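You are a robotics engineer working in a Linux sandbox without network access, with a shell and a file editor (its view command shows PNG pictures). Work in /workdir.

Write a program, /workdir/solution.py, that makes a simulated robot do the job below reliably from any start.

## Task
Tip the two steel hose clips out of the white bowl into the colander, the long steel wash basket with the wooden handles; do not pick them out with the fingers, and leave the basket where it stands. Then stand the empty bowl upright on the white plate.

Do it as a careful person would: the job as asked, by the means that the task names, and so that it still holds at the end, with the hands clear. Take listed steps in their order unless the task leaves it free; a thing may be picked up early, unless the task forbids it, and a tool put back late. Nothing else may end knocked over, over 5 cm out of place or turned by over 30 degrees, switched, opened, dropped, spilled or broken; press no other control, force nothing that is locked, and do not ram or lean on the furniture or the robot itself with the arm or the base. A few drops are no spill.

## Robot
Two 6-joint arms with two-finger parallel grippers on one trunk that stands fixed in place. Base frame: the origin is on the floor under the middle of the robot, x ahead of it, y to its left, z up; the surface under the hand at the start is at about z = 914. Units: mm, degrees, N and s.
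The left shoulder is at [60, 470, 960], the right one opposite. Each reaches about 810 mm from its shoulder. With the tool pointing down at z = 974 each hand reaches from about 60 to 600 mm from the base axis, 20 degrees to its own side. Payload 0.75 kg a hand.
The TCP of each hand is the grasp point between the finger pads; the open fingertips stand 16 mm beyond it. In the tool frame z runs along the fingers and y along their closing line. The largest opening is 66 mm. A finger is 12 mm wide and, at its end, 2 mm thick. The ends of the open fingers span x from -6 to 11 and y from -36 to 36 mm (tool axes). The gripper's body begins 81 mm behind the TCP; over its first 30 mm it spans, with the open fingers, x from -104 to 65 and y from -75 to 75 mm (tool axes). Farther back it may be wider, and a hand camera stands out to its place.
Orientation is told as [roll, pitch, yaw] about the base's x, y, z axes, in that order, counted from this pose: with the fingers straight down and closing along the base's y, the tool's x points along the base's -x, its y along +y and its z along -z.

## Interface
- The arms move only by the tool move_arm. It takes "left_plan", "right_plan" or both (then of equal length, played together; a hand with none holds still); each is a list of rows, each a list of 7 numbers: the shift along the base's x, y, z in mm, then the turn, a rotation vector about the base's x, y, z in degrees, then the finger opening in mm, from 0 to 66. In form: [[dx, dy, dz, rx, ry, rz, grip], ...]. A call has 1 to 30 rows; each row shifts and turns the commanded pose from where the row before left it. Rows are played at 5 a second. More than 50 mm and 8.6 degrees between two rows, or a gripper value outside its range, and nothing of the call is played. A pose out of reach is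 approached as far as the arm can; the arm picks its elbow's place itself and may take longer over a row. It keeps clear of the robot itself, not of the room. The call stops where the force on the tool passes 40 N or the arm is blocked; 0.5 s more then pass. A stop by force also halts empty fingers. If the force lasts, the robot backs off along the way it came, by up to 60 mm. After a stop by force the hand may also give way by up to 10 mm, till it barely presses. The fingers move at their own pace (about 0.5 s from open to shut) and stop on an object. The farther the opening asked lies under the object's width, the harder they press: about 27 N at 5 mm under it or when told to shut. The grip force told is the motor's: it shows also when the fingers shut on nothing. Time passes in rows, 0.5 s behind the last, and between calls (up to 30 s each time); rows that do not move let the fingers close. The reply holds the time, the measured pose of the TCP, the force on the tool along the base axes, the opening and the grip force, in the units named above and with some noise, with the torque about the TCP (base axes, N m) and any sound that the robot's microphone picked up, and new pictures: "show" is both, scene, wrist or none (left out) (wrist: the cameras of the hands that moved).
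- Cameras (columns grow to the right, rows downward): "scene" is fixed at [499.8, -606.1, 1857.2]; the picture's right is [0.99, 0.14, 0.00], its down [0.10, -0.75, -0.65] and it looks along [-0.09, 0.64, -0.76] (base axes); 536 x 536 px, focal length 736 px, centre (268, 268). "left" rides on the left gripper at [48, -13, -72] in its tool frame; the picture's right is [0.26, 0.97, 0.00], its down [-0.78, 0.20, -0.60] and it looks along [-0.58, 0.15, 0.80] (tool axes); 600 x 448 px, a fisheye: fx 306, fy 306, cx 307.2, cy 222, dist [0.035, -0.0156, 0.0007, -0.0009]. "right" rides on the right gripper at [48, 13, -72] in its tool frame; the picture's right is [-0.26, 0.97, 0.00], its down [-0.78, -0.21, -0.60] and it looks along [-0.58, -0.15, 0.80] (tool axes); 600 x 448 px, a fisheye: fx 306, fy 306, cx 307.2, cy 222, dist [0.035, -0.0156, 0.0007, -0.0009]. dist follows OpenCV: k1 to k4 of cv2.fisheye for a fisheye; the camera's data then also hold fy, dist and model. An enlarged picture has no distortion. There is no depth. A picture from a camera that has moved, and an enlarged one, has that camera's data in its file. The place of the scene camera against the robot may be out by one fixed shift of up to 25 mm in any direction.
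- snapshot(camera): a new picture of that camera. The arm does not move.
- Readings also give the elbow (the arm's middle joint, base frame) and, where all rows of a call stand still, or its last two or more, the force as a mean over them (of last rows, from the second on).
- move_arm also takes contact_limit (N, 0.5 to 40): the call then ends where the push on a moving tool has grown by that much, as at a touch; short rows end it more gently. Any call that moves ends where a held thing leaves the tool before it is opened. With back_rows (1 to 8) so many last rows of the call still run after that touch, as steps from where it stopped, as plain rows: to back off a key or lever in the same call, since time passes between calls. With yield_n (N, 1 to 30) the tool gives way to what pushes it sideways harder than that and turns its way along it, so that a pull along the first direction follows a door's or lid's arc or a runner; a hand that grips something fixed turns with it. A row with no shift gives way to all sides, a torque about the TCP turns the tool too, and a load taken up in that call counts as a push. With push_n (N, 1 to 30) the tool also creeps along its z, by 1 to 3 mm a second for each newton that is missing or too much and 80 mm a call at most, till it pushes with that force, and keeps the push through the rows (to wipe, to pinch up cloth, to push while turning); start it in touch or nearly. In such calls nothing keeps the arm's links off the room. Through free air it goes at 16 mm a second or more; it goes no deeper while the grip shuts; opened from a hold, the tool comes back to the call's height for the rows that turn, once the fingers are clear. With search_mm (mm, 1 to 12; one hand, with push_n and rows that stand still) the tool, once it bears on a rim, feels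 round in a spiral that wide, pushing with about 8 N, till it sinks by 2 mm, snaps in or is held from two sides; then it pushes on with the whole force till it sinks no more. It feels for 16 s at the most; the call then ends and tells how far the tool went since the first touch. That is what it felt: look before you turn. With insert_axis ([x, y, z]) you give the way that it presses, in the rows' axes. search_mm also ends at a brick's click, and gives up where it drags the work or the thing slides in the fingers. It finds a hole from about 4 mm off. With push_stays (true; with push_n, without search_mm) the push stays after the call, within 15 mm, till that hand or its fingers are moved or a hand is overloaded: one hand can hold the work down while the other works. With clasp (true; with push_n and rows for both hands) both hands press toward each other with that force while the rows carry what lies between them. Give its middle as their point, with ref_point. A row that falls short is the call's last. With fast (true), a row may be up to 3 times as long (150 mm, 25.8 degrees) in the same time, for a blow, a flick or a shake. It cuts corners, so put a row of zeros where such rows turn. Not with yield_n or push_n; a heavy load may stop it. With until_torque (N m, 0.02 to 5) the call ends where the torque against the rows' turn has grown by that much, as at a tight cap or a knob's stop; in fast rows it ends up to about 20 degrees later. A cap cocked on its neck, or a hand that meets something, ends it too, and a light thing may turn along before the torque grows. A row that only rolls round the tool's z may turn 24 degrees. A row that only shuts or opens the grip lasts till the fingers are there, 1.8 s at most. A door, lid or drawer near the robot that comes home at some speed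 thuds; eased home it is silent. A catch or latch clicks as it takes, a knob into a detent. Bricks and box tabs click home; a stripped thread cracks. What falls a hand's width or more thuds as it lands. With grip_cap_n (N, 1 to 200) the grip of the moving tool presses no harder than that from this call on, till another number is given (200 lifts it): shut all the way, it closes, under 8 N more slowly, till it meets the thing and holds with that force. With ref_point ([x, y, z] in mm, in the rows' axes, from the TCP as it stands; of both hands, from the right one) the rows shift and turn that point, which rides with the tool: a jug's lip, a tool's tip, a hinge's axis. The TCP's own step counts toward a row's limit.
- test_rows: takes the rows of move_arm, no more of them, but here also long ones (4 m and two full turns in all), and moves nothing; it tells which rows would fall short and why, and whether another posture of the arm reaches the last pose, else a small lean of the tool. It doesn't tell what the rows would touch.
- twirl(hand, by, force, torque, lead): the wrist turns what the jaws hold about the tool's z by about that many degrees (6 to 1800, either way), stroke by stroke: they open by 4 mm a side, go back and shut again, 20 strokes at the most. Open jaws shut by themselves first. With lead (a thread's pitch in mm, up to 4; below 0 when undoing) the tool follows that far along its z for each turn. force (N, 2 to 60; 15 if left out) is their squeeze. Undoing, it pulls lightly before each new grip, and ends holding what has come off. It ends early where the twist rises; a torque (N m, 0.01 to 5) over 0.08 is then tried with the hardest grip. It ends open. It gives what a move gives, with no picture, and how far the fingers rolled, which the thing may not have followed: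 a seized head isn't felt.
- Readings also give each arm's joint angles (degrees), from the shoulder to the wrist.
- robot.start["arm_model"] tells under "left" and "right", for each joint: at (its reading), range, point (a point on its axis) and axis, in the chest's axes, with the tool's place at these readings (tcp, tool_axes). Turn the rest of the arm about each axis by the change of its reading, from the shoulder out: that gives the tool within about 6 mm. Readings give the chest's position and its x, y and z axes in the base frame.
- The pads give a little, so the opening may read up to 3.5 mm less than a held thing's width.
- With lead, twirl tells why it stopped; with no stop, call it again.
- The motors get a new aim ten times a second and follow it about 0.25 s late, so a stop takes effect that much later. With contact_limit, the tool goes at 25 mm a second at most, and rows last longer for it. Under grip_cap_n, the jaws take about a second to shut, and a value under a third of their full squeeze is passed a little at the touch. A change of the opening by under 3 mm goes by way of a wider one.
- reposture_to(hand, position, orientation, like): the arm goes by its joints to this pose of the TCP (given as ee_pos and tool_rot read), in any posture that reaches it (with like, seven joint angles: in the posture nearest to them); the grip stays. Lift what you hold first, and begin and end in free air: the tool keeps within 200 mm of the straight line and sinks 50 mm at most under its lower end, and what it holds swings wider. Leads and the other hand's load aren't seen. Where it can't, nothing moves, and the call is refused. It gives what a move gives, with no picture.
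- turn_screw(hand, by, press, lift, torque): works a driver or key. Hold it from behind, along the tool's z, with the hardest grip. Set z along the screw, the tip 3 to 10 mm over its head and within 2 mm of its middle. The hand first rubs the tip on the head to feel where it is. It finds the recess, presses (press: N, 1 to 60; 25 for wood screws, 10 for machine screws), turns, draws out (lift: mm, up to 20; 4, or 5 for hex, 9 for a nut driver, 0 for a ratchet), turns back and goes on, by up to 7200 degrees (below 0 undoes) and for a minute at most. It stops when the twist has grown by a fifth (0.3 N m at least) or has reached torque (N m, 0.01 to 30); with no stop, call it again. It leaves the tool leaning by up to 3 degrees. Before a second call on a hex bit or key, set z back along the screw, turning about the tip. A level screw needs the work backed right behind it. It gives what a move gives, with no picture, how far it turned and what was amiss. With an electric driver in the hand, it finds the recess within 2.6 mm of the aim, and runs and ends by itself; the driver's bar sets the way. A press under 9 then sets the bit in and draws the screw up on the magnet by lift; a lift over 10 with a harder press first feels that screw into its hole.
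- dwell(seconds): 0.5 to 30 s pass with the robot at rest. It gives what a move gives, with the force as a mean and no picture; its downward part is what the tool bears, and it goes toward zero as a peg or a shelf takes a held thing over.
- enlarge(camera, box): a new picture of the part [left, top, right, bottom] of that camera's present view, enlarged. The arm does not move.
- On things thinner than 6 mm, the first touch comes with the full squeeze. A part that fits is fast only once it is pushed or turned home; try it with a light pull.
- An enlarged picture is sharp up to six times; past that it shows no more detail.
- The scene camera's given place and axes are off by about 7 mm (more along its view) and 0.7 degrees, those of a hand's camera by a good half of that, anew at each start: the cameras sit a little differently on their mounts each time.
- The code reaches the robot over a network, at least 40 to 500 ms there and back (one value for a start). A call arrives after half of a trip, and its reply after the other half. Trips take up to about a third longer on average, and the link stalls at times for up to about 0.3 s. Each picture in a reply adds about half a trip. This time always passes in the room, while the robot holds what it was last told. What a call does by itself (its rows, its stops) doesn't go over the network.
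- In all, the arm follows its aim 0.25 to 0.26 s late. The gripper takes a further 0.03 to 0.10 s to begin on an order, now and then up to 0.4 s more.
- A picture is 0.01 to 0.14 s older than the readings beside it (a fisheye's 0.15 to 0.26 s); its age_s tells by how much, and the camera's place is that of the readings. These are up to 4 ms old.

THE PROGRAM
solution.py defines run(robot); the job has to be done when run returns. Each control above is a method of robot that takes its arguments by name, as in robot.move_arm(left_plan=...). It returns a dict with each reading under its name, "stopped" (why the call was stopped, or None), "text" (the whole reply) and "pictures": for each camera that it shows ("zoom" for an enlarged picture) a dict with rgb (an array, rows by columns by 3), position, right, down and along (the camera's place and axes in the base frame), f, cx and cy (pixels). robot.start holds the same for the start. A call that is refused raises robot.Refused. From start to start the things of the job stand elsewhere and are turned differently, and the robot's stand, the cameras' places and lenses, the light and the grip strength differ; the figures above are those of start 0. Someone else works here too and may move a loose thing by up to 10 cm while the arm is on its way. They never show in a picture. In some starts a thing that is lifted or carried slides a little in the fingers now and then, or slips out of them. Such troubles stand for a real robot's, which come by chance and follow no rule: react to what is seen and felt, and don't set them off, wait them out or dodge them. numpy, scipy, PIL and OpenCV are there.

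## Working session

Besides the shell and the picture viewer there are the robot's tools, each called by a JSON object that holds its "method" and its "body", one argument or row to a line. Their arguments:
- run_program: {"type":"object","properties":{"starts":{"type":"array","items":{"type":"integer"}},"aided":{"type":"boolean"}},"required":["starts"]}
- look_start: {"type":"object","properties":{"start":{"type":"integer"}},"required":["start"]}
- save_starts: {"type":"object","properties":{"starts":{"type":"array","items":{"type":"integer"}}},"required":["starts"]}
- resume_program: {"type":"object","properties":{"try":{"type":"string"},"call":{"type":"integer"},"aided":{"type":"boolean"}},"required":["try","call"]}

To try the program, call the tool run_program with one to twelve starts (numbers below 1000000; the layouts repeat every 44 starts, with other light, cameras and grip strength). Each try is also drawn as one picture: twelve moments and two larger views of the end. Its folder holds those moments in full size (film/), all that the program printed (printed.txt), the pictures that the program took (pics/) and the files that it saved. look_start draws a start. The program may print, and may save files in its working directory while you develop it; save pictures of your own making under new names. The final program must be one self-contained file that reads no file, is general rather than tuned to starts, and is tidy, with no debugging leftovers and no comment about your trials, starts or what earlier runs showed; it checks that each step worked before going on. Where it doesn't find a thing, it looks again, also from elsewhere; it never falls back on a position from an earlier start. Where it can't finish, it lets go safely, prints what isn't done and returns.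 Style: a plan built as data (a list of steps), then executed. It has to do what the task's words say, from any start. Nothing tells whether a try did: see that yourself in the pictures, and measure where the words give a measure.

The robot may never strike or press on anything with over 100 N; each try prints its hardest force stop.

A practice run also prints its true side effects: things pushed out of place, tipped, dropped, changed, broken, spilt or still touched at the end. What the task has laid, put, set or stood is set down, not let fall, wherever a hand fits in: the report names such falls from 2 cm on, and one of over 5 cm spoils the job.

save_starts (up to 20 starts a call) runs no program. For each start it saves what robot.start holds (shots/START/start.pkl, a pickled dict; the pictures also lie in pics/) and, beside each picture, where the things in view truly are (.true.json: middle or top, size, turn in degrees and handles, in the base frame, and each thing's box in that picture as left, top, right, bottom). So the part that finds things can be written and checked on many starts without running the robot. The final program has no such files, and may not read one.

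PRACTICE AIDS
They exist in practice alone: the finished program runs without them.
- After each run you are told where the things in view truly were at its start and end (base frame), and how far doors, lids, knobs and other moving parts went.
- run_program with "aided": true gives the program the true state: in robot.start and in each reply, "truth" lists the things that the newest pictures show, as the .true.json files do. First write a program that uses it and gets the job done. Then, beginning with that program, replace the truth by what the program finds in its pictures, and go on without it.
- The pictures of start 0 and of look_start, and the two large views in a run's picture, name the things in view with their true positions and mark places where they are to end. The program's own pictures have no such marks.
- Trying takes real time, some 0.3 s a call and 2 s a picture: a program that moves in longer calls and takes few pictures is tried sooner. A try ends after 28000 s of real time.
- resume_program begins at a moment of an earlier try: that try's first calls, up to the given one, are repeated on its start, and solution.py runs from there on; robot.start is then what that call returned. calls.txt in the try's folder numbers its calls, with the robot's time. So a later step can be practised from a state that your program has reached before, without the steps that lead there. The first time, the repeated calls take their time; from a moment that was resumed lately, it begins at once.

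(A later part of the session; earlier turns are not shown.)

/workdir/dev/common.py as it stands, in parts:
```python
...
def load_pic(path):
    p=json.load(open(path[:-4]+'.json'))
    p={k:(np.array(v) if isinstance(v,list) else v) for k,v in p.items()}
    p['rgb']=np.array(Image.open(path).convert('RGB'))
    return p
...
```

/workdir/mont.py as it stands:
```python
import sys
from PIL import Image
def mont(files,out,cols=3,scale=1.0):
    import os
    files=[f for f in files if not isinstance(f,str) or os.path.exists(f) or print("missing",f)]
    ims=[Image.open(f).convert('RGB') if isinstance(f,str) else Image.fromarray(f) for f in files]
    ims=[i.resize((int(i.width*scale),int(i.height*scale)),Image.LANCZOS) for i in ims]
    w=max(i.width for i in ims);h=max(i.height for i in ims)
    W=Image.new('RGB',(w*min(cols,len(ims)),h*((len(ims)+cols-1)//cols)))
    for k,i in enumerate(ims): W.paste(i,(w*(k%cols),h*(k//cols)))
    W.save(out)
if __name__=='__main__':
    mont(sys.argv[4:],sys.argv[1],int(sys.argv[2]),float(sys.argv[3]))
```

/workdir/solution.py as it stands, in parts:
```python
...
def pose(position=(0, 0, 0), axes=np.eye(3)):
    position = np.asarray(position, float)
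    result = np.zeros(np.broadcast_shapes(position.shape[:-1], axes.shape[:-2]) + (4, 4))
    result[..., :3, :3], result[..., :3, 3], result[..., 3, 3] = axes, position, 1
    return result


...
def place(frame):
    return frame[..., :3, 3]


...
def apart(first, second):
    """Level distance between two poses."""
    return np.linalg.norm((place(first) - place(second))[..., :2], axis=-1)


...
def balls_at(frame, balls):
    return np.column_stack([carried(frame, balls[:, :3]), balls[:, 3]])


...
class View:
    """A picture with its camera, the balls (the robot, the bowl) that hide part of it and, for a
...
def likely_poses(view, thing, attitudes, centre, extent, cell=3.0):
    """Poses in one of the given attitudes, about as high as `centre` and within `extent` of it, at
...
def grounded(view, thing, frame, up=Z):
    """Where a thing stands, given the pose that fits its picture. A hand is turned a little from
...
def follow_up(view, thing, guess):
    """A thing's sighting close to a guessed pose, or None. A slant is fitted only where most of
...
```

```bash
cd /workdir && ls runs/021_start37/pics | grep -v json | tr '\n' ' '; ls dev; cat src/20_vision.py
```

```text
000_left.png 000_right.png 000_scene.png 001_scene.png 002_zoom.png 003_zoom.png 006_left.png 007_scene.png 008_zoom.png 011_left.png 012_scene.png 013_zoom.png 014_scene.png 016_left.png 019_left.png 021_left.png 023_left.png 026_left.png 029_left.png 030_scene.png 033_left.png 034_scene.png 037_left.png 040_left.png 044_left.png 045_scene.png 046_zoom.png 048_left.png 052_scene.png 053_zoom.png 058_left.png 060_scene.png 061_zoom.png 062_zoom.png 065_left.png 066_scene.png 067_zoom.png 068_scene.png 070_left.png 073_left.png 075_left.png 077_left.png 080_left.png 082_left.png 083_scene.png 084_zoom.png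 086_left.png 090_scene.png 091_zoom.png 095_left.png 098_scene.png 099_zoom.png 100_zoom.png 103_left.png 104_scene.png 105_zoom.png 106_scene.png 108_left.png 110_left.png 112_left.png 115_left.png 117_left.png 119_left.png 120_scene.png 121_zoom.png 123_left.png 129_scene.png 130_zoom.png 134_left.png 136_scene.png 137_zoom.png 138_zoom.png basket.pkl
common.py
drop.py
ed.py
exp1.py
exp2.py
gr.py
inhand.pkl
kin.py
kin_part.py
log.txt
moved.py
rel.py
sol.py
t1.py
t10.py
t11.py
t12.py
t13.py
t14.py
t15.py
t16.py
t17.py
t18.py
t19.py
t2.py
t20.py
t21.py
t22.py
t23.py
t24.py
t25.py
t26.py
t27.py
t28.py
t29.py
t3.py
t30.out
t30.py
t31.py
t32.py
t33.py
t4.py
t5.py
t6.py
t7.py
t8.py
t9.py
tail.py
# --------------------------------------------------------------------------------------- vision

# support: how well the picture's edges run with the outline (-1 to 1); share: how much of it shows.
Sighting = namedtuple("Sighting", "pose support share")
LEAST_SHARE = 0.3


def best_of(sightings):
    return max(sightings, key=lambda sighting: sighting.support, default=None)


class View:
    """A picture with its camera, the balls (the robot, the bowl) that hide part of it and, for a
    hand's camera, the pose of that hand's tool."""

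    def __init__(self, picture, blockers, tool=None, correction=0.0):
        self.picture, self.blockers, self.tool = picture, blockers, tool
        self.on_hand = tool is not None
        self.eye = np.asarray(picture["position"], float) + correction
        self.axes = np.array([picture["right"], picture["down"], picture["along"]], float)
        self.rgb = cv2.GaussianBlur(np.asarray(picture["rgb"], np.float32), (0, 0), 0.8)

    def pixels(self, points):
        local = (points - self.eye) @ self.axes.T
        if self.picture.get("model") == "fisheye":
            off_axis = np.maximum(np.hypot(local[..., 0], local[..., 1]), 1e-6)
            angle = np.minimum(np.arctan2(off_axis, local[..., 2]), 1.5)
            scale = angle * np.polyval([*self.picture["dist"][::-1], 1], angle**2) / off_axis
        else:
            scale = 1 / np.maximum(local[..., 2], 1.0)
        centre = np.array([self.picture["cx"], self.picture["cy"]]) - 0.5
        return centre + self.picture["f"] * scale[..., None] * local[..., :2]

    def colours(self, pixels):
        grid = pixels.reshape(len(pixels), -1, 2).astype(np.float32)
        found = cv2.remap(self.rgb, grid, None, cv2.INTER_LINEAR, borderMode=cv2.BORDER_REPLICATE)
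        return found.reshape(pixels.shape[:-1] + (3,))

    def shows(self, points, margin=0.0):
        rays = points - self.eye
        lengths = np.linalg.norm(rays, axis=-1, keepdims=True)
        balls = self.blockers[:, :3] - self.eye
        along = (rays / lengths) @ balls.T
        hit = (balls**2).sum(-1) - along**2 < (self.blockers[:, 3] + margin)**2
        pixels = self.pixels(points)
        inside = ((pixels > 3) & (pixels < np.array(self.rgb.shape[1::-1]) - 4)).all(-1)
        return inside & ~(hit & (along > 0) & (along < lengths)).any(-1)


def gradients(view, pixels, normals, span):
    """Squared change of colour across and along an outline, per point and pixel of offset."""
    offsets = np.arange(-span - 1, span + 2)[:, None, None] * normals[:, None, None]
    beside = np.arange(-3, 4)[:, None] * (normals[:, ::-1] * [1, -1])[:, None, None]
    strips = view.colours(pixels[:, None, None] + offsets + beside)
    across = (np.gradient(strips, axis=1).mean(2)**2).mean(-1)
    along = (np.gradient(strips, axis=2)**2).mean((2, 3))
    return across[:, 1:-1], along[:, 1:-1]


def edges_across(view, pixels, normals, span):
    """Strength (0 to 1) of edges that run with an outline, per point and pixel of offset."""
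    across, along = gradients(view, pixels, normals, span + 1)
    contrast = np.sqrt(np.maximum(across - 5 * along, 0))[:, 1:-1]
    crest = (across[:, 1:-1] >= across[:, :-2]) & (across[:, 1:-1] > across[:, 2:])
    return (crest * (contrast > 1.5) * contrast / (contrast + 10)).astype(np.float32)


def outline_in(view, thing, frame):
    """Pixels of a thing's outline and the directions square to it."""
    pixels = view.pixels(carried(frame, thing.points))
    runs = view.pixels(carried(frame, thing.points + thing.tangents)) - pixels
    return pixels, runs[:, ::-1] * [1, -1] / (np.linalg.norm(runs, axis=1, keepdims=True) + 1e-9)


def fit(view, thing, frame, doubts):
    """Lay a thing's outline on the picture's edges, starting from a pose that may be out by about
    each of the changes in `doubts`. Random sets of edges propose poses; the best one wins."""
    random = np.random.default_rng(0)
    for narrowing, trials in ((1, 4000), (0.5, 1500), (0.25, 1000), (0.15, 1000)):
        shown = view.shows(carried(frame, thing.points))
        if shown.sum() < 15:
            return Sighting(frame, 0.0, shown.mean())
        pixels, normals = (part[shown] for part in outline_in(view, thing, frame))
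        steps = doubts * narrowing
        nudged = [view.pixels(carried(changed(frame, step / 20), thing.points[shown]))
                  for step in steps]
        slopes = 20 * ((np.array(nudged) - pixels) * normals).sum(-1).T
        span = int(np.clip(1.5 * np.median(np.linalg.norm(slopes, axis=1)), 3, 80))
        edges = edges_across(view, pixels, normals, span)
        odds = edges.ravel().astype(float)**3 + 1e-12
        picks = random.choice(edges.size, (trials, len(steps)), p=odds / odds.sum())
        rows, offsets = slopes[picks // edges.shape[1]], picks % edges.shape[1] - span
        square = rows.swapaxes(1, 2) @ rows + 0.3 * np.eye(len(steps))
        moves = np.linalg.solve(square, rows.swapaxes(1, 2) @ offsets[..., None])[..., 0]
        moves[0] = 0
        gaps = np.subtract.outer(np.arange(-2 * span - 8, 2 * span + 9) / 2,
                                 np.arange(-span, span + 1))
        closeness = np.exp(-(gaps / (1.4 + span / 25))**2, dtype=np.float32)
        reward = (edges[:, None] * closeness).max(-1)
        reward[:, [0, -1]] = 0
        landed = np.clip(np.rint(2 * moves @ slopes.T) + 2 * span + 8, 0, len(gaps) - 1)
        scores = reward[np.arange(len(pixels)), landed.astype(int)].mean(1)
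        frame = changed(frame, moves[np.argmax(scores - 0.002 * (moves**2).sum(1))] @ steps)
    shown = view.shows(carried(frame, thing.points))
    span = int(np.ceil(1.5 * view.picture["f"] / np.linalg.norm(place(frame) - view.eye)))
    across, along = gradients(view, *outline_in(view, thing, frame), span)
    agreement = ((across - 8 * along) / (across + 8 * along + 2)).max(1)
    return Sighting(frame, agreement[shown].sum() / max(shown.sum(), 1), shown.mean())


def likely_poses(view, thing, attitudes, centre, extent, cell=3.0):
    """Poses in one of the given attitudes, about as high as `centre` and within `extent` of it, at
    which the edges of the picture, as seen from above, run most like a thing's outline."""
    def flattened(points):
        rays = carried(attitudes, points) + centre - view.eye
        return view.eye + rays * (centre - view.eye)[2] / rays[..., 2:] - centre

    outlines = flattened(thing.points)
    runs = flattened(thing.points + thing.tangents) - outlines
    border = int(abs(outlines).max() * 1.15 / cell) + 4
    xs, ys = (cell * np.arange(-half, half + 1) for half in np.asarray(extent) // cell + border)
    plane = centre + np.stack([*np.meshgrid(xs, ys), np.zeros((len(ys), len(xs)))], -1)
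    fine = cv2.resize(view.pixels(plane), None, fx=2, fy=2)
    dy, dx = np.gradient(cv2.pyrDown(view.colours(fine)), axis=(0, 1))
    weight = np.array([view.shows(row) for row in plane]) / ((dx**2 + dy**2).mean(-1) + 16)
    field = np.stack([(dx**2 - dy**2).mean(-1), (2 * dx * dy).mean(-1)], -1) * weight[..., None]
    field = cv2.GaussianBlur(field.astype(np.float32), (0, 0), 0.7)
    best, best_index, best_size = -np.inf, 0, 1
    for index, outline in enumerate(outlines):
        angles = 2 * np.arctan2(runs[index, :, 1], runs[index, :, 0])
        for size in np.linspace(0.91, 1.09, 8):
            cells = np.rint(outline * size / cell).astype(int) + border
            stencil = np.zeros((2 * border + 1, 2 * border + 1, 2), np.float32)
            stencil[cells[:, 1], cells[:, 0]] = -np.stack([np.cos(angles), np.sin(angles)], -1)
            match = cv2.matchTemplate(field, stencil, cv2.TM_CCORR)
            best_index = np.where(match > best, index, best_index)
            best_size = np.where(match > best, size, best_size)
            best = np.maximum(best, match)
    for _ in range(12 if thing is BASKET else 6):
        row, column = peak = np.unravel_index(np.argmax(best), best.shape)
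        ray = (plane[row + border, column + border] - view.eye) / best_size[peak]
        yield pose(view.eye + ray) @ attitudes[best_index[peak]]
        best[max(row - 8, 0):row + 9, max(column - 8, 0):column + 9] = -np.inf


def looks_right(view, thing, frame):
    """Whether a dish's face is bright, colourless and smooth, or the basket's handles are brown."""
    points = carried(frame, thing.face)
    shown = view.shows(points) & view.shows(np.roll(points, 2, 1))
    if not shown.any():
        return False
    colours = view.colours(view.pixels(points))
    grey = colours.mean(-1) + 5
    warmth = np.median(((colours[..., 0] - colours[..., 2]) / grey)[shown])
    grain = np.median((abs(grey - np.roll(grey, 2, 1)) / grey)[shown])
    if thing is BASKET:
        return warmth > 0.3 and grain < 0.13
    return abs(warmth) < 0.45 and grain < 0.06


def believable(view, thing, sighting):
    least_support = (0.4 if view.on_hand else 0.32) if thing is BASKET else 0.65
    return (sighting.share > LEAST_SHARE and sighting.support > least_support
            and looks_right(view, thing, sighting.pose))


def grounded(view, thing, frame, up=Z):
    """Where a thing stands, given the pose that fits its picture. A hand is turned a little from
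    its readings, which shows as a slant of the thing; the scene camera is a poor judge of range."""
    if view.on_hand:
        return pose(place(view.tool)) @ righting(frame, up) @ pose(-place(view.tool)) @ frame
    sight = place(frame) - view.eye
    return pose(sight * (COUNTER + thing.height - frame[2, 3]) / sight[2]) @ frame


def follow_up(view, thing, guess):
    """A thing's sighting close to a guessed pose, or None. A slant is fitted only where most of
    the outline shows, and either a hand's camera sees it or it is guessed to lean."""
    up = guess[:3, 2]
    in_full = view.shows(carried(guess, thing.points)).mean() > 0.6
    slants = in_full and (view.on_hand or slant(guess) > 1)
    doubts = np.diag([6, 6, 0, 5 * slants, 5 * slants, 1.5 * (thing is BASKET)])
    doubts[2, :3] = (0.05 if view.on_hand else 0.03) * (view.eye - place(guess))
    sighting = fit(view, thing, guess, doubts[doubts.any(1)])
    stands = grounded(view, thing, sighting.pose, up)
    height = (stands if view.on_hand else sighting.pose)[2, 3] - COUNTER - thing.height
    most_height, most_shift = (33 + slant(guess), 70) if view.on_hand else (60, 20)
    fitting = (abs(height) < most_height and slant(sighting.pose, up) < 18
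               and apart(stands, grounded(view, thing, guess, up)) < most_shift)
    return sighting if fitting and believable(view, thing, sighting) else None


def mount_error(picture, tool):
    """How far a hand's camera sits from its given place (tool frame), judged by where it sees the
    wide-open fingers; None if they are not made out."""
    view = View(picture, np.empty((0, 4)), tool)
    guesses = pose(np.outer((-12, 0, 12), view.axes[2])) @ tool
    best = best_of(fit(view, finger_outline(), guess, 5 * np.eye(3, 6)) for guess in guesses)
    return -place(np.linalg.inv(tool) @ best.pose) if best.support > 0.62 else None


def held_pose(view, intended):
    """The bowl's pose in the frame of the hand that holds it, or None. Being round, the bowl turns
    about its middle when it slides in the fingers; they are kept on its +x side."""
    expected = view.tool @ intended
    points = np.vstack([ring(BOWL_RADIUS + 0.5, -1.5, 720),
                        ring(BOTTOM_RADIUS, -BOTTOM_DEPTH, 330)])
    in_picture = np.cumsum(1 / np.linalg.norm(carried(expected, points) - view.eye, axis=1))
    points = points[np.searchsorted(in_picture, np.arange(180) / 180 * in_picture[-1])]
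    outline = replace(BOWL, points=points, tangents=np.cross(Z, points) / BOWL_RADIUS)
    slides = [np.zeros(3), *ring(10, count=6), *ring(22, count=10)]
    sightings = [fit(view, outline, expected @ turn(slide), np.diag([5] * 3 + [6] * 3))
                 for slide in slides]
    for rough in sorted(sightings, key=lambda sighting: sighting.support)[-4:]:
        sightings.append(fit(view, outline, rough.pose, np.diag([3] * 6)))
    best = best_of(sightings)
    held = np.linalg.inv(view.tool) @ best.pose
    if best.support < 0.55 or np.linalg.norm(place(held) - place(intended)) > 25:
        return None
    x, y, _ = place(np.linalg.inv(held))
    return held @ turn(Z, np.degrees(np.arctan2(y, x)))


def clutter(view, bowl):
    """The share of the bowl's bottom on which a hand's camera sees fine detail; glaze has none."""
    bottom = carried(bowl, np.vstack([ring(r, -BOTTOM_DEPTH, 6 * r) for r in range(1, 25)]))
    pixels = view.pixels(bottom[view.shows(bottom, margin=1.5)])
    columns, rows = np.rint(pixels).astype(int).T
    millimetre = view.picture["f"] / np.linalg.norm(view.eye - bottom[0])
    fine, coarse = (cv2.GaussianBlur(view.rgb.mean(-1), (0, 0), size * millimetre)[rows, columns]
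                    for size in (0.5, 1.8))
    return (abs(fine - coarse) > 0.035 * coarse + 1).sum() / max(len(pixels), 100)
```

View /workdir/m021.png

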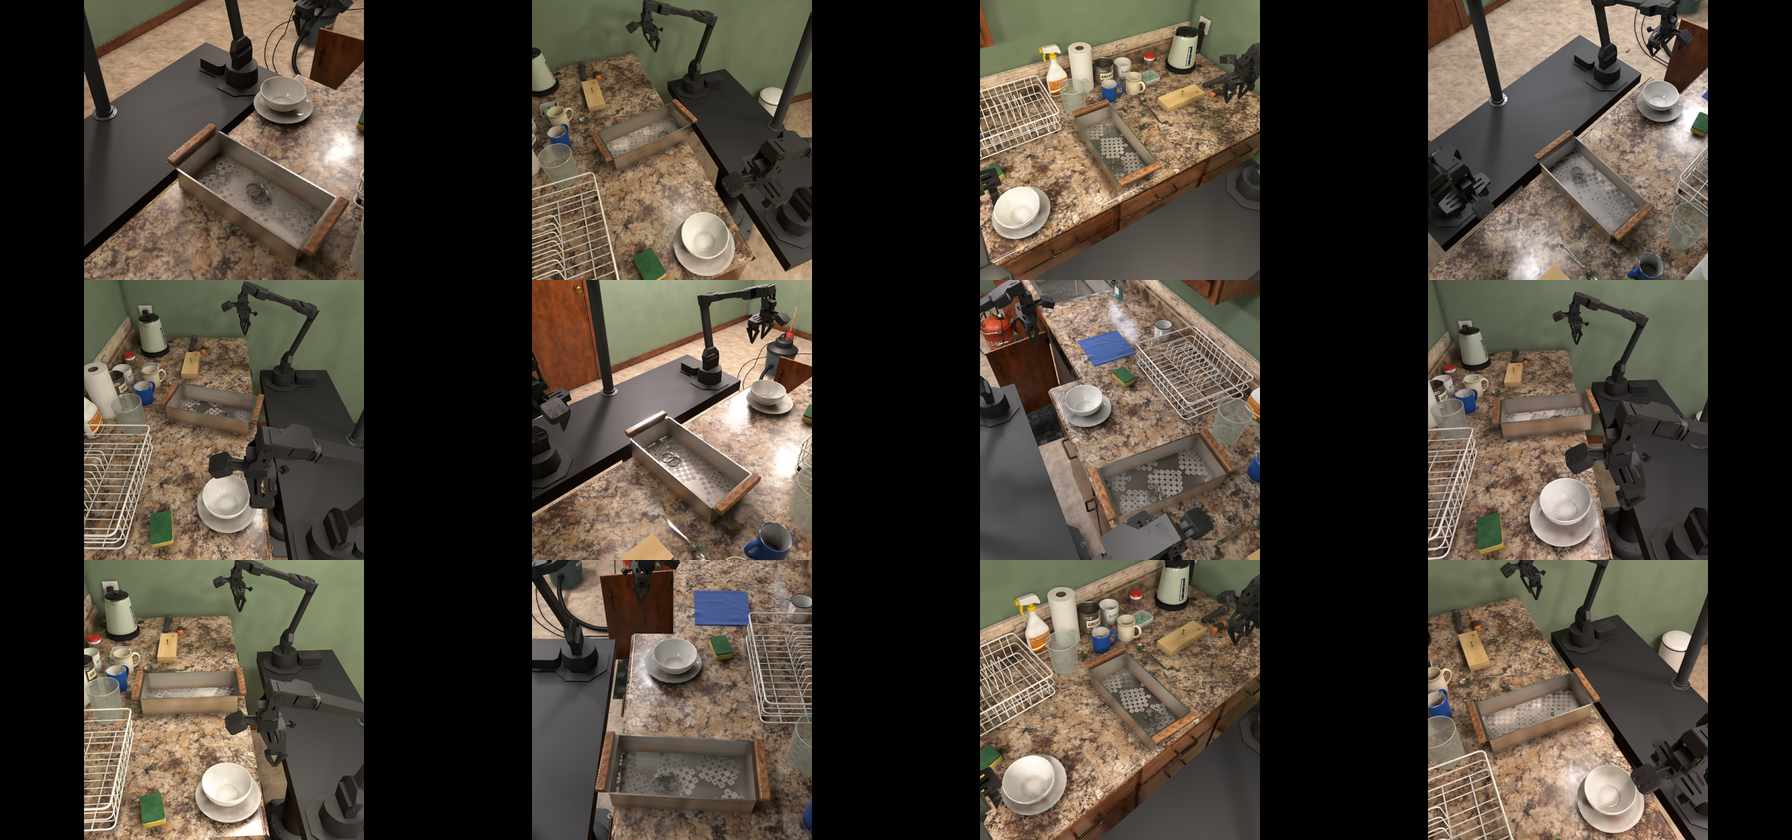

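```bash
cd /workdir && cat dev/common.py | head -60; cat runs/021_start37/pics/061_zoom.json; P=runs/021_start37/pics; python mont.py m37.png 3 0.8 $P/062_zoom.png $P/100_zoom.png $P/138_zoom.png $P/058_left.png $P/095_left.png $P/134_left.png
```

```text
import json,pickle,os
import numpy as np, cv2
from PIL import Image
def load_start(s):
    d=pickle.load(open(f'/workdir/shots/{s}/start.pkl','rb'))
    T={}
    for c in ('scene','left','right'):
        for t in json.load(open(f'/workdir/shots/{s}/pics/000_{c}.true.json'))['things']:
            T[t['name']]=t
    return d,T
def load_pic(path):
    p=json.load(open(path[:-4]+'.json'))
    p={k:(np.array(v) if isinstance(v,list) else v) for k,v in p.items()}
    p['rgb']=np.array(Image.open(path).convert('RGB'))
    return p
def project(p,P):
    d=(np.asarray(P,float)-p['position'])@np.array([p['right'],p['down'],p['along']]).T
    if 'dist' in p:
        r=np.hypot(d[...,0],d[...,1]);t=np.arctan2(r,d[...,2]);k=p['dist']
        s=t*(1+k[0]*t**2+k[1]*t**4+k[2]*t**6+k[3]*t**8)/np.maximum(r,1e-9)
    else: s=1/d[...,2]
    return np.stack([p['cx']+p['f']*s*d[...,0]-.5,p['cy']+p['f']*s*d[...,1]-.5],-1)
def topview(p,z,x0,x1,y0,y1,st):
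    X,Y=np.meshgrid(np.arange(x0,x1,st),np.arange(y0,y1,st))
    uv=project(p,np.stack([X,Y,np.full(X.shape,z)],-1)).astype(np.float32)
    return cv2.remap(p['rgb'],uv[...,0],uv[...,1],cv2.INTER_LINEAR)
import sys; sys.path.insert(0,'/workdir')
from mont import mont
np.set_printoptions(precision=2,suppress=True,linewidth=200)
def draw(view,thing,frame,im=None,k=1,col=(0,255,0)):
    import sol
    if im is None: im=cv2.resize(np.array(view.picture['rgb']),None,fx=k,fy=k,interpolation=cv2.INTER_CUBIC)
    P=sol.carried(frame,thing.points)
    for uv,s in zip(view.pixels(P),view.shows(P)):
        if abs(uv).max()<5000: cv2.circle(im,tuple(int(x) for x in np.rint(((uv+.5)*k-.5)*16)),16,col if s else (255,0,0),-1,cv2.LINE_AA,4)
    return im
def tool_of(d,h):
    import sol
    return sol.pose(d[h+'_ee_pos'],sol.Rotation.from_euler('xyz',d[h+'_tool_rot'],degrees=True).as_matrix())@sol.FINGERS_DOWN
def blockers(d):
    import sol
    return np.vstack([sol.arm_balls(h,tool_of(d,h),d[h+'_opening']) for h in sol.SIDE])
def wrist_view(path,opening):
    import sol
    p=load_pic(path);h='left' if 'left' in path else 'right';s=sol.SIDE[h]
    CAM=sol.pose([48,-13*s,-72],sol.Rotation.from_matrix(np.array([[.256*s,.967,0],[-.78,.205*s,-.595],[-.575,.152*s,.803]]).T).as_matrix())
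    tool=sol.pose(p['position'],np.array([p['right'],p['down'],p['along']]).T)@np.linalg.inv(CAM)
    v=sol.View(p,sol.arm_balls(h,tool,opening),tool=tool);f=os.path.dirname(path)+f'/000_{h}.png'
    if f!=path:
        if f not in _M: w=wrist_view(f,66);_M[f]=sol.mount_error(w.picture,w.tool)
        v.eye+=tool[:3,:3]@_M[f]
    return v
_M={}
def shade(v,im):
    U,V=np.meshgrid(np.arange(-1.1,1.1,.03),np.arange(-.8,.8,.03));t=np.hypot(U,V)+1e-9
    P=v.eye+300*np.stack([U/t*np.sin(t),V/t*np.sin(t),np.cos(t)],-1).reshape(-1,3)@v.axes
    for uv in v.pixels(P[v.covers(P)&~v.shows(P)]): cv2.circle(im,tuple(int(x) for x in uv),1,(0,128,255),-1)
    return im
{"position": [940.2, -640.1, 1683.1], "right": [0.6802, 0.733, 0.0], "down": [0.4614, -0.4281, -0.7771], "along": [-0.5696, 0.5286, -0.6294], "f": 3220.1, "cx": -843.9, "cy": 630.1, "age_s": 0.039}
```

View /workdir/m37.png

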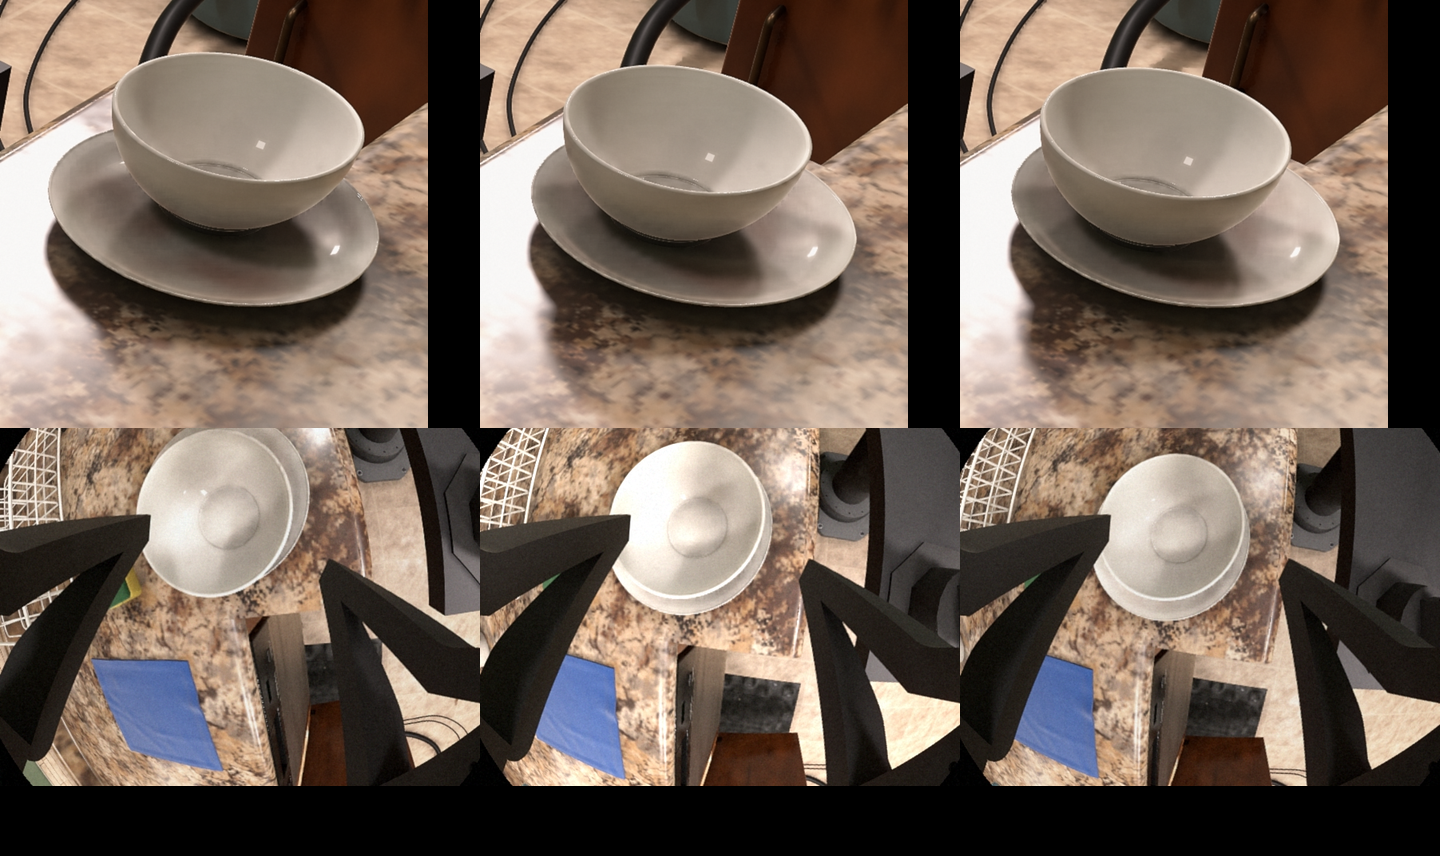

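```bash
cd /workdir && cat src/10_geometry.py src/30_planning.py
```

```text
"""Tip the hose clips from the bowl into the wash basket, then stand the bowl on the plate.

The things are found by fitting their outlines to edges in the pictures. From their places a list
of steps is planned and then carried out. Every step checks its own result; after a setback the
robot looks afresh and plans again. Lengths are in mm, angles in degrees, poses are 4 x 4 matrices,
and most geometric functions also take whole arrays of poses.
"""
from collections import Counter, namedtuple
from contextlib import suppress
from dataclasses import dataclass, replace

import cv2
import numpy as np
from scipy.spatial.transform import Rotation

X, Y, Z = np.eye(3)
COUNTER = 914.0


class Setback(Exception):
    """A step did not work out; the job has to be planned again."""


def require(condition, problem):
    if not condition:
        raise Setback(problem)


# ---------------------------------------------------------------------------------------- poses

def pose(position=(0, 0, 0), axes=np.eye(3)):
    position = np.asarray(position, float)
    result = np.zeros(np.broadcast_shapes(position.shape[:-1], axes.shape[:-2]) + (4, 4))
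    result[..., :3, :3], result[..., :3, 3], result[..., 3, 3] = axes, position, 1
    return result


def turn(axis, degrees=1.0):
    vectors = np.multiply.outer(np.radians(degrees), axis)
    axes = Rotation.from_rotvec(vectors.reshape(-1, 3)).as_matrix()
    return pose(axes=axes.reshape(vectors.shape + (3,)))


def place(frame):
    return frame[..., :3, 3]


def carried(frame, points):
    """Points given in a frame, in that frame's parent."""
    return points @ np.swapaxes(frame[..., :3, :3], -1, -2) + place(frame)[..., None, :]


def change(start, end):
    """Shift and rotation vector that lead from one pose to another, as six numbers."""
    rotation = Rotation.from_matrix(end[:3, :3] @ start[:3, :3].T)
    return np.concatenate([place(end) - place(start), rotation.as_rotvec(degrees=True)])


def changed(frame, by):
    return pose(place(frame) + by[:3], turn(by[3:])[:3, :3] @ frame[:3, :3])


def slant(frame, up=Z):
    """Angle between a frame's z and `up`."""
    return np.degrees(np.arccos(np.clip(frame[:3, 2] @ up, -1, 1)))


def upright(frame):
    return slant(frame) < 6


def righting(frame, up=Z):
    """The least turn that brings a frame's z along `up`."""
    axis = np.cross(frame[:3, 2], up)
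    return turn(axis / (np.linalg.norm(axis) + 1e-12), slant(frame, up))


def heading(frame):
    return np.degrees(np.arctan2(frame[1, 0] - frame[0, 1], frame[0, 0] + frame[1, 1]))


def apart(first, second):
    """Level distance between two poses."""
    return np.linalg.norm((place(first) - place(second))[..., :2], axis=-1)


# --------------------------------------------------------------------------------------- things

@dataclass(eq=False)
class Thing:
    """A thing's looks, in a frame that lies in the middle of its rim, `height` above its foot."""
    name: str
    points: np.ndarray  # its outline
    tangents: np.ndarray  # the outline's direction at each point
    height: float = 0.0
    face: np.ndarray = None  # rows of points on its glaze or its wood


BOWL_RADIUS, BOWL_HEIGHT = 74.5, 67.0
BOTTOM_RADIUS, BOTTOM_DEPTH = 34.0, 57.0
PLATE_RADIUS, PLATE_HEIGHT, PLATE_FLOOR = 99.0, 19.0, 6.0
BASKET_OUTSIDE, BASKET_INSIDE = np.array([220.0, 89.0]), np.array([180.0, 83.0])
BASKET_HEIGHT, HANDLE_RISE, HANDLE_WIDTH = 81.0, 18.0, 26.0


def ring(radius, z=0.0, count=120):
    angles = np.linspace(0, 2 * np.pi, count, endpoint=False)
    return np.stack([radius * np.cos(angles), radius * np.sin(angles), np.full(count, z)], -1)


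def dish(name, radius, height, face):
    return Thing(name, ring(radius), np.cross(Z, ring(1)), height, np.stack(face))


def straight_edges(edges, mirror):
    """Points and directions of straight edges and of their mirror images."""
    edges = edges + [edge * mirror for edge in edges]
    tangents = np.vstack([np.gradient(edge, axis=0) for edge in edges])
    return np.vstack(edges), tangents / np.linalg.norm(tangents, axis=1, keepdims=True)


def basket_outline():
    """The long edges of the basket's rim and floor, and the edges of its ends and handles."""
    length, width = BASKET_OUTSIDE
    edges = [np.linspace((-170, width, 0), (170, width, 0), 24),
             np.linspace((-170, width - 1, -78), (170, width - 1, -78), 12)]
    edges += [np.linspace((x, -75, z), (x, 75, z), 12)
              for x, z in ((length, 6), (length - HANDLE_WIDTH, 8), (185, -3))]
    wood = np.linspace((0, -70, 11), (0, 70, 11), 40) + (length - HANDLE_WIDTH / 2) * X
    return Thing("basket", *straight_edges(edges, [-1, -1, 1]), BASKET_HEIGHT,
                 np.stack([wood, wood * [-1, -1, 1]]))


BOWL = dish("bowl", BOWL_RADIUS, BOWL_HEIGHT, face=(ring(69, -7), ring(66, -16)))
PLATE = dish("plate", PLATE_RADIUS, PLATE_HEIGHT, face=(ring(91, -2), ring(80, -6)))
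BASKET = basket_outline()


# ------------------------------------------------------------------------------------- the arms

SIDE = {"left": 1, "right": -1}
UPPER_ARM, FOREARM, HAND_LENGTH = 305.8, 300.0, 199.7
FINGERS_DOWN = pose(axes=np.diag([-1.0, 1.0, -1.0]))

# stretch: from shoulder to wrist; roll, bend and spin: the three joints of the wrist.
Posture = namedtuple("Posture", "stretch roll bend spin elbow wrist")


def shoulder(hand):
    return np.array([60.0, 470.0 * SIDE[hand], 960.0])


def posture(hand, tool):
    """How the arm stands with its tool at a pose, elbow up; mirrored for the right arm."""
    def dot(a, b):
        return (a * b).sum(-1)

    x, y, z = (tool[..., :3, column] for column in range(3))
    wrist = place(tool) - HAND_LENGTH * z
    stretch = np.linalg.norm(wrist - shoulder(hand), axis=-1, keepdims=True)
    outward = (wrist - shoulder(hand)) / stretch
    sideways = np.cross(Z, outward)
    sideways /= np.linalg.norm(sideways, axis=-1, keepdims=True)
    cosine = np.clip((UPPER_ARM**2 + stretch**2 - FOREARM**2) / (2 * UPPER_ARM * stretch), -1, 1)
    elbow = shoulder(hand) + UPPER_ARM * (
        cosine * outward + np.sqrt(1 - cosine**2) * np.cross(outward, sideways))
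    forearm = (wrist - elbow) / np.linalg.norm(wrist - elbow, axis=-1, keepdims=True)
    hinge = np.cross(forearm, z)
    roll = SIDE[hand] * np.arctan2(dot(z, sideways), dot(hinge, sideways))
    bend = np.arccos(np.clip(dot(z, forearm), -1, 1))
    spin = SIDE[hand] * np.arctan2(dot(hinge, x), dot(hinge, y))
    return Posture(stretch[..., 0], *np.degrees([roll, bend, spin]), elbow, wrist)


def finger_outline():
    """The edges of the wide-open fingers that the hand's camera sees, in the tool frame."""
    corners = np.array([(-23.3, 38.8, -45), (-2.2, 33, 16), (8.5, 33, 16), (17, 55.6, -30)])
    edges = [np.linspace(start, end, count + 2)[1:-1]
             for start, end, count in zip(corners, corners[1:], (20, 6, 20))]
    return Thing("fingers", *straight_edges(edges, [1, -1, 1]))


def finger_balls(opening):
    """The fingers as balls (x, y, z, radius) in the tool frame."""
    finger = [(2, 3, 14, 8), (2, 5, 4, 10), (8, 7, -7, 9), (-4, 6, -8, 10), (9, 11, -19, 11),
              (-7, 8, -20, 11), (14, 8, -34, 11), (-14, 13, -31, 13), (15, 15, -44, 13),
              (-16, 19, -49, 18), (15, 27, -46, 12), (7, 24, -59, 13)]
    return np.array([(x, side * (opening / 2 + y), z, radius)
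                     for x, y, z, radius in finger for side in (-1, 1)], float)


# The rest of the hand as balls: finger rail, motor, wrist and the camera housing on its bracket.
HAND_BALLS = np.array([(0, y, -80, 25) for y in (-56, -28, 0, 28, 56)]
                      + [(0, 0, z, 32) for z in (-115, -145, -175, -205)]
                      + [(-55, 0, -125, 18), (-93, -8, -118, 26), (-93, 8, -118, 26)], float)


def balls_at(frame, balls):
    return np.column_stack([carried(frame, balls[:, :3]), balls[:, 3]])


def arm_balls(hand, tool, opening):
    """The whole arm as balls in the base frame."""
    stance = posture(hand, tool)
    links = np.vstack([np.linspace(shoulder(hand), stance.elbow, 9),
                       np.linspace(stance.elbow, stance.wrist, 9)])
    return np.vstack([balls_at(tool, finger_balls(opening)), balls_at(tool, HAND_BALLS),
                      np.column_stack([links, np.full(len(links), 34.0)])])


# ------------------------------------------------------------------------------------- planning

# The bowl is pinched deep on its wall. The fingers also lean along the rim: that puts the hand's
# camera above the bowl and lets a roll of the wrist tip it. Leans are listed best first.
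WALL_ANGLE, WALL_BULGE = 31.0, 4.0
GRIP_DEPTH, LEANS = 29.0, (25, 15, 0, 35, 45)
WIDE, AJAR, SHUT = 66.0, 46.0, 0.0
HOVER, NEAR = 150.0, 75.0  # how far the hand is drawn back from its grip when it looks

SAG = 38.0  # how far the loaded hand may hang under its aim
LOW_CARRY = COUNTER + BOWL_HEIGHT + SAG + 44  # heights of the bowl's rim
HIGH_CARRY = COUNTER + BASKET_HEIGHT + BOWL_HEIGHT + SAG + 33
POUR_DIP = 26.0  # how far the bowl comes down as it is tipped
THROW = 33.0  # how far ahead of the bowl's middle the clips drop into the basket
SAFE_TILT, FULL_TILT = 45.0, 105.0  # the clips stay in the bowl; they are sure to leave it
STRETCH_LIMIT = 568.0  # on a straighter arm, joint friction reads as a large force
HEADINGS = np.arange(0.0, 360.0, 5.0)

Step = namedtuple("Step", "action arguments")
Pour = namedtuple("Pour", "level axis")  # the bowl's upright pose and, in its frame, the tilt axis


def grip(hand, lean):
    """Pose of the tool in the bowl's frame, holding the rim on its +x side."""
    angle = np.radians(WALL_ANGLE)
    down_wall = np.array([-np.sin(angle), 0, -np.cos(angle)])
    outward = np.array([np.cos(angle), 0, -np.sin(angle)])
    closing = SIDE[hand] * outward
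    axes = np.column_stack([np.cross(closing, down_wall), closing, down_wall])
    pinch = BOWL_RADIUS * X + GRIP_DEPTH * down_wall + WALL_BULGE * outward
    return pose(pinch, axes) @ turn(Y, lean)


def tightness(room, ease, give):
    """Cost of having so little room: slight with `ease` of it, steep once there is none, and
    infinite when more than `give` is lacking."""
    cost = np.exp(-np.maximum(room, 0) / ease) + 30 * (np.minimum(room, 0) / give)**2
    return np.where(room > -give, cost, np.inf)


def strain(hand, tool, slack=0.0):
    """How awkward a tool pose is for the arm; infinite beyond its limits (widened by `slack`)."""
    stretch, roll, bend, spin, _, wrist = posture(hand, tool)
    most_bend = np.interp(spin, (-130, -115), (92, 110))  # the camera housing meets the forearm
    span = np.linalg.norm((wrist - shoulder(hand))[..., :2], axis=-1)
    limits = ((STRETCH_LIMIT - stretch, 20, 10), (span - 215, 30, 30), (155 - abs(roll), 8, 5),
              (bend - 20, 8, 6), (most_bend - bend, 6, 5), (spin + 160, 8, 5), (60 - spin, 8, 40))
    return (sum(tightness(room, ease, give * (1 + slack)) for room, ease, give in limits)
            + 0.2 * (roll / 90)**2 + 0.2 * ((spin + 110) / 70)**2)


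def within_reach(hand, tool):
    """The pose, drawn level toward the shoulder as far as it takes to keep the elbow bent."""
    arm = posture(hand, tool).wrist - shoulder(hand)
    level = arm * [1, 1, 0]
    allowed = np.sqrt(np.maximum(STRETCH_LIMIT**2 - arm[..., 2:]**2, 0))
    excess = np.maximum(1 - allowed / np.linalg.norm(level, axis=-1, keepdims=True), 0)
    return pose(-excess * level) @ tool


def drawn_back(hand, tool, distance):
    """The pose from which the fingers come down over the bowl's wall."""
    return within_reach(hand, pose(distance * (0.6 * Z - 0.45 * tool[..., :3, 2])) @ tool)


def poised(tool):
    """The pose from which the fingers slide along the bowl's wall to their grip."""
    return tool @ pose(-45 * Z)


def at_height(hand, tool, held, height):
    """The pose that carries the bowl's rim at the given height."""
    rise = np.multiply.outer(height - place(tool @ held)[..., 2], Z)
    return within_reach(hand, pose(rise) @ tool)


def box_distance(points, half):
    beyond = abs(points[..., :2]) - half
    return np.linalg.norm(np.maximum(beyond, 0), axis=-1) + np.minimum(beyond.max(-1), 0)


def beside_basket(basket, frame):
    """Level distance of a pose from the basket's outline; below zero within it."""
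    return box_distance(place(np.linalg.inv(basket) @ frame), BASKET_OUTSIDE)


def basket_gap(basket, frame, balls):
    """Least distance between the basket's walls and balls that ride on a frame."""
    points = carried(np.linalg.inv(basket) @ frame, balls[:, :3])
    beside = np.maximum(box_distance(points, BASKET_OUTSIDE), -box_distance(points, BASKET_INSIDE))
    above = points[..., 2] - np.interp(abs(points[..., 0]), (150, 190), (0, HANDLE_RISE))
    return (np.hypot(np.maximum(beside, 0), np.maximum(above, 0)) - balls[:, 3]).min(-1)


def hand_gap(basket, tool, opening):
    """Least distance from the hand to the basket, and from its body to plate height."""
    lowest = (carried(tool, HAND_BALLS[:, :3])[..., 2] - HAND_BALLS[:, 3]).min(-1)
    return np.minimum(basket_gap(basket, tool, np.vstack([finger_balls(opening), HAND_BALLS])),
                      lowest - COUNTER - PLATE_HEIGHT)


BOWL_BALLS = np.vstack([np.column_stack([ring(radius, z, 16), np.full(16, size)])
                        for radius, z, size in ((59, -4, 16), (45, -22, 22), (20, -45, 23))])


def carry_gap(basket, tool, held):
    """Least distance from the basket to the hand or the bowl, with the arm hanging its lowest."""
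    sagged = pose(-SAG * Z) @ tool
    return np.minimum(hand_gap(basket, sagged, SHUT), basket_gap(basket, sagged @ held, BOWL_BALLS))


def best_stance(hand, held, bowl, basket):
    """Cost and tool pose of the best way to hold a standing bowl, which may be turned at will. A
    hand whose readings are low sees the bowl sunk into the counter; that is no obstacle."""
    sunk = max(COUNTER + BOWL_HEIGHT - place(bowl)[2], 0) * Z
    tools = pose(sunk) @ bowl @ turn(Z, HEADINGS) @ np.linalg.inv(held)
    costs = tightness(place(tools)[:, 2] - COUNTER - 28, 2, 6)
    for tool, opening in ((tools, AJAR), (poised(tools), WIDE),
                          (drawn_back(hand, tools, HOVER), WIDE)):
        costs += strain(hand, tool) + tightness(hand_gap(basket, tool, opening) - 12, 10, 10)
    return costs.min(), pose(-sunk) @ tools[np.argmin(costs)]


def tipped(pour, tilt):
    """The bowl's pose at a tilt of a pour."""
    return pose(-POUR_DIP * min(tilt / 60, 1) * Z) @ pour.level @ turn(pour.axis, tilt)


def best_pour(hand, held, basket):
    """Cost and form of the best way to tip the bowl over the basket."""
    spots = np.array([(along, SIDE[hand] * across, 0) for along in (-100, -80, -55, -30, 0, 40)
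                      for across in (-28, -14, 0, 14)], float)
    centres = carried(basket, spots) * [1, 1, 0] + HIGH_CARRY * Z
    levels = pose(centres)[:, None] @ turn(Z, HEADINGS)
    options = []
    for lip in (180, 195, 205, 215, 225, 235):  # degrees round the rim from the fingers
        outlet = turn(Z, SIDE[hand] * lip)[:3, 0]
        pours = Pour(levels, np.cross(Z, outlet))
        stream = place(np.linalg.inv(basket) @ levels @ pose(THROW * outlet))
        costs = (((lip - 180) / 60)**2 + (stream[..., 1] / 15)**2
                 + 2 * tightness(-box_distance(stream, BASKET_INSIDE) - 60, 10, 10))
        for tilt in np.linspace(0, FULL_TILT, 6):
            tools = tipped(pours, tilt) @ np.linalg.inv(held)
            gap = hand_gap(basket, pose(-SAG * Z) @ tools, SHUT)
            costs = costs + strain(hand, tools) / 3 + tightness(gap, 10, 10)
        best = np.unravel_index(np.argmin(costs), costs.shape)
        options.append((costs[best], Pour(levels[best], pours.axis)))
    return min(options, key=lambda option: option[0])


def swing(hand, start, end):
    """Poses that take the wrist straight from start to end, turning the way that the joints
    allow."""
    wrist = pose(-HAND_LENGTH * Z)
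    start, end = start @ wrist, end @ wrist
    short = heading(end @ np.linalg.inv(start))
    for yaw in (short, short - np.copysign(360, short)):
        rest = change(start, pose(place(end), (turn(Z, -yaw) @ end)[:3, :3]))
        path = np.array([changed(changed(start, part * rest), np.r_[0, 0, 0, part * yaw * Z])
                         for part in np.linspace(0, 1, 41)[1:]]) @ np.linalg.inv(wrist)
        possible = np.isfinite(strain(hand, path, slack=1))
        if possible[min(np.argmax(possible), 4):].all():
            return path
    raise Setback("the wrist cannot turn from here to there")


def carry_height(hand, tool, held, basket):
    """How high the bowl's rim is carried: low, except where the basket is in the way."""
    gap = carry_gap(basket, at_height(hand, tool, held, LOW_CARRY), held)
    outside = beside_basket(basket, tool @ held) > 0
    return np.interp(gap * outside, (15, 65), (HIGH_CARRY, LOW_CARRY))


def carry_path(hand, start, end, held, basket):
    """Poses that take the upright bowl to above `end`."""
    path = swing(hand, start, at_height(hand, end, held, carry_height(hand, end, held, basket)))
    return at_height(hand, path, held, carry_height(hand, path, held, basket))


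def standing(position, floor=0.0):
    """Pose of the bowl standing upright at a place."""
    return pose([position[0], position[1], COUNTER + floor + BOWL_HEIGHT])


def vantage(frame):
    """The hand, and its pose, that gets the easiest close look at a place."""
    options = []
    for hand in SIDE:
        grips = standing(place(frame)) @ turn(Z, HEADINGS) @ grip(hand, LEANS[0])
        tools = drawn_back(hand, grips, HOVER)
        costs = strain(hand, tools) + apart(tools, grips) / 20
        options.append((costs.min(), hand, tools[np.argmin(costs)]))
    return min(options, key=lambda option: option[0])[1:]


def free_spots(plate, basket):
    """Places for the bowl between the plate and the basket, where there is sure to be counter."""
    ends = carried(basket, np.outer((-75, -35, 0, 40), X))
    spots = [standing(place(plate) + part * (end - place(plate)))
             for end in ends for part in np.linspace(0.3, 0.75, 16)]
    return [spot for spot in spots if apart(spot, plate) > PLATE_RADIUS + BOWL_RADIUS + 10
            and beside_basket(basket, spot) > BOWL_RADIUS + 25]


def make_plan(bowl, plate, basket, emptied):
    """The steps that finish the job. One hand does it all if it can; otherwise the bowl is also
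    stood on the counter, before or after the pour, for the other hand or for another grip."""
    goal = standing(place(plate), PLATE_FLOOR)
    stations = [bowl, goal] + free_spots(plate, basket)
    holds = [(hand, lean) for hand in SIDE for lean in LEANS]
    carrying, pouring = [], []  # per hold: cost of a leg from each station to each station
    for hand, lean in holds:
        held = np.linalg.inv(grip(hand, lean))
        costs, tools = map(np.array, zip(*(best_stance(hand, held, s, basket) for s in stations)))
        legs = 20 + 2 * LEANS.index(lean) + costs[:, None] + costs
        rises = np.array([at_height(hand, tools, held, height)
                          for height in np.linspace(LOW_CARRY, HIGH_CARRY, 4)])
        blocked = np.where((carry_gap(basket, rises, held) > 0).all(0), 0, np.inf)
        carrying.append(legs)
        pouring.append(legs if emptied else
                       legs + blocked[:, None] + blocked + best_pour(hand, held, basket)[0])
    carrying, pouring = np.array(carrying), np.array(pouring)
    before, after = carrying.min(0)[0].copy(), carrying.min(0)[:, 1].copy()
    last_resort = 30 if upright(bowl) else np.inf  # to stand the bowl where it came from
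    before[:2], after[:2] = (0, np.inf), (after[0] + last_resort, 0)
    totals = before[:, None] + pouring.min(0) + after
    require(np.isfinite(totals.min()), "the arms find no way between bowl, basket and plate")
    first, second = np.unravel_index(np.argmin(totals), totals.shape)
    plan = []
    for start, end, pours in ((0, first, False), (first, second, not emptied), (second, 1, False)):
        if start != end or pours:
            hand, lean = holds[np.argmin((pouring if pours else carrying)[:, start, end])]
            plan += [Step("grasp", (hand, lean)), Step("lift", (hand,))]
            plan += [Step("pour", (hand,))] * pours
            plan += [Step("stand_on_plate", (hand,)) if end == 1 else
                     Step("stand_on_counter", (hand, stations[end]))]
            plan += [Step(action, (hand,)) for action in ("release", "sight_bowl", "park")]
    return plan
```

```bash
cd /workdir/dev && cat > t34.py <<'E'
from common import *
import importlib.util
spec=importlib.util.spec_from_file_location('S','/workdir/solution.py');S=importlib.util.module_from_spec(spec);sys.modules['S']=S;spec.loader.exec_module(S)
P='/workdir/runs/021_start37/pics/'
for b,p in (('061','062'),('099','100'),('137','138')):
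    out={}
    for thing,n in ((S.BOWL,b),(S.PLATE,p)):
        bl=np.empty((0,4)) if thing is S.BOWL else S.balls_at(out[S.BOWL][1],S.BOWL_BALLS+[0,0,0,6])
        v=S.View(load_pic(P+n+'_zoom.png'),bl)
        for g in S.likely_poses(v,thing,S.pose()[None],np.array([455,411,S.COUNTER+thing.height]),(90,90)):
            s=S.follow_up(v,thing,g)
            if s: out[thing]=(s,S.grounded(v,thing,s.pose),v);break
    s,g,v=out[S.BOWL];pl=out[S.PLATE][1]
    ray=S.place(g)-v.eye;g2=S.place(g)+ray*6/ray[2]
    print('as on the counter',(S.place(g)-S.place(pl))[:2],round(float(S.apart(g,pl)),1),'| as on the plate',(g2-S.place(pl))[:2],round(np.linalg.norm((g2-S.place(pl))[:2]),1))
E
python t34.py
```

```text
as on the counter [-14.08  33.5 ] 36.3 | as on the plate [-9.78 24.33] 26.2
as on the counter [-21.07  10.81] 23.7 | as on the plate [-16.71   1.83] 16.8
as on the counter [-19.65   5.74] 20.5 | as on the plate [-15.3   -3.19] 15.6
```

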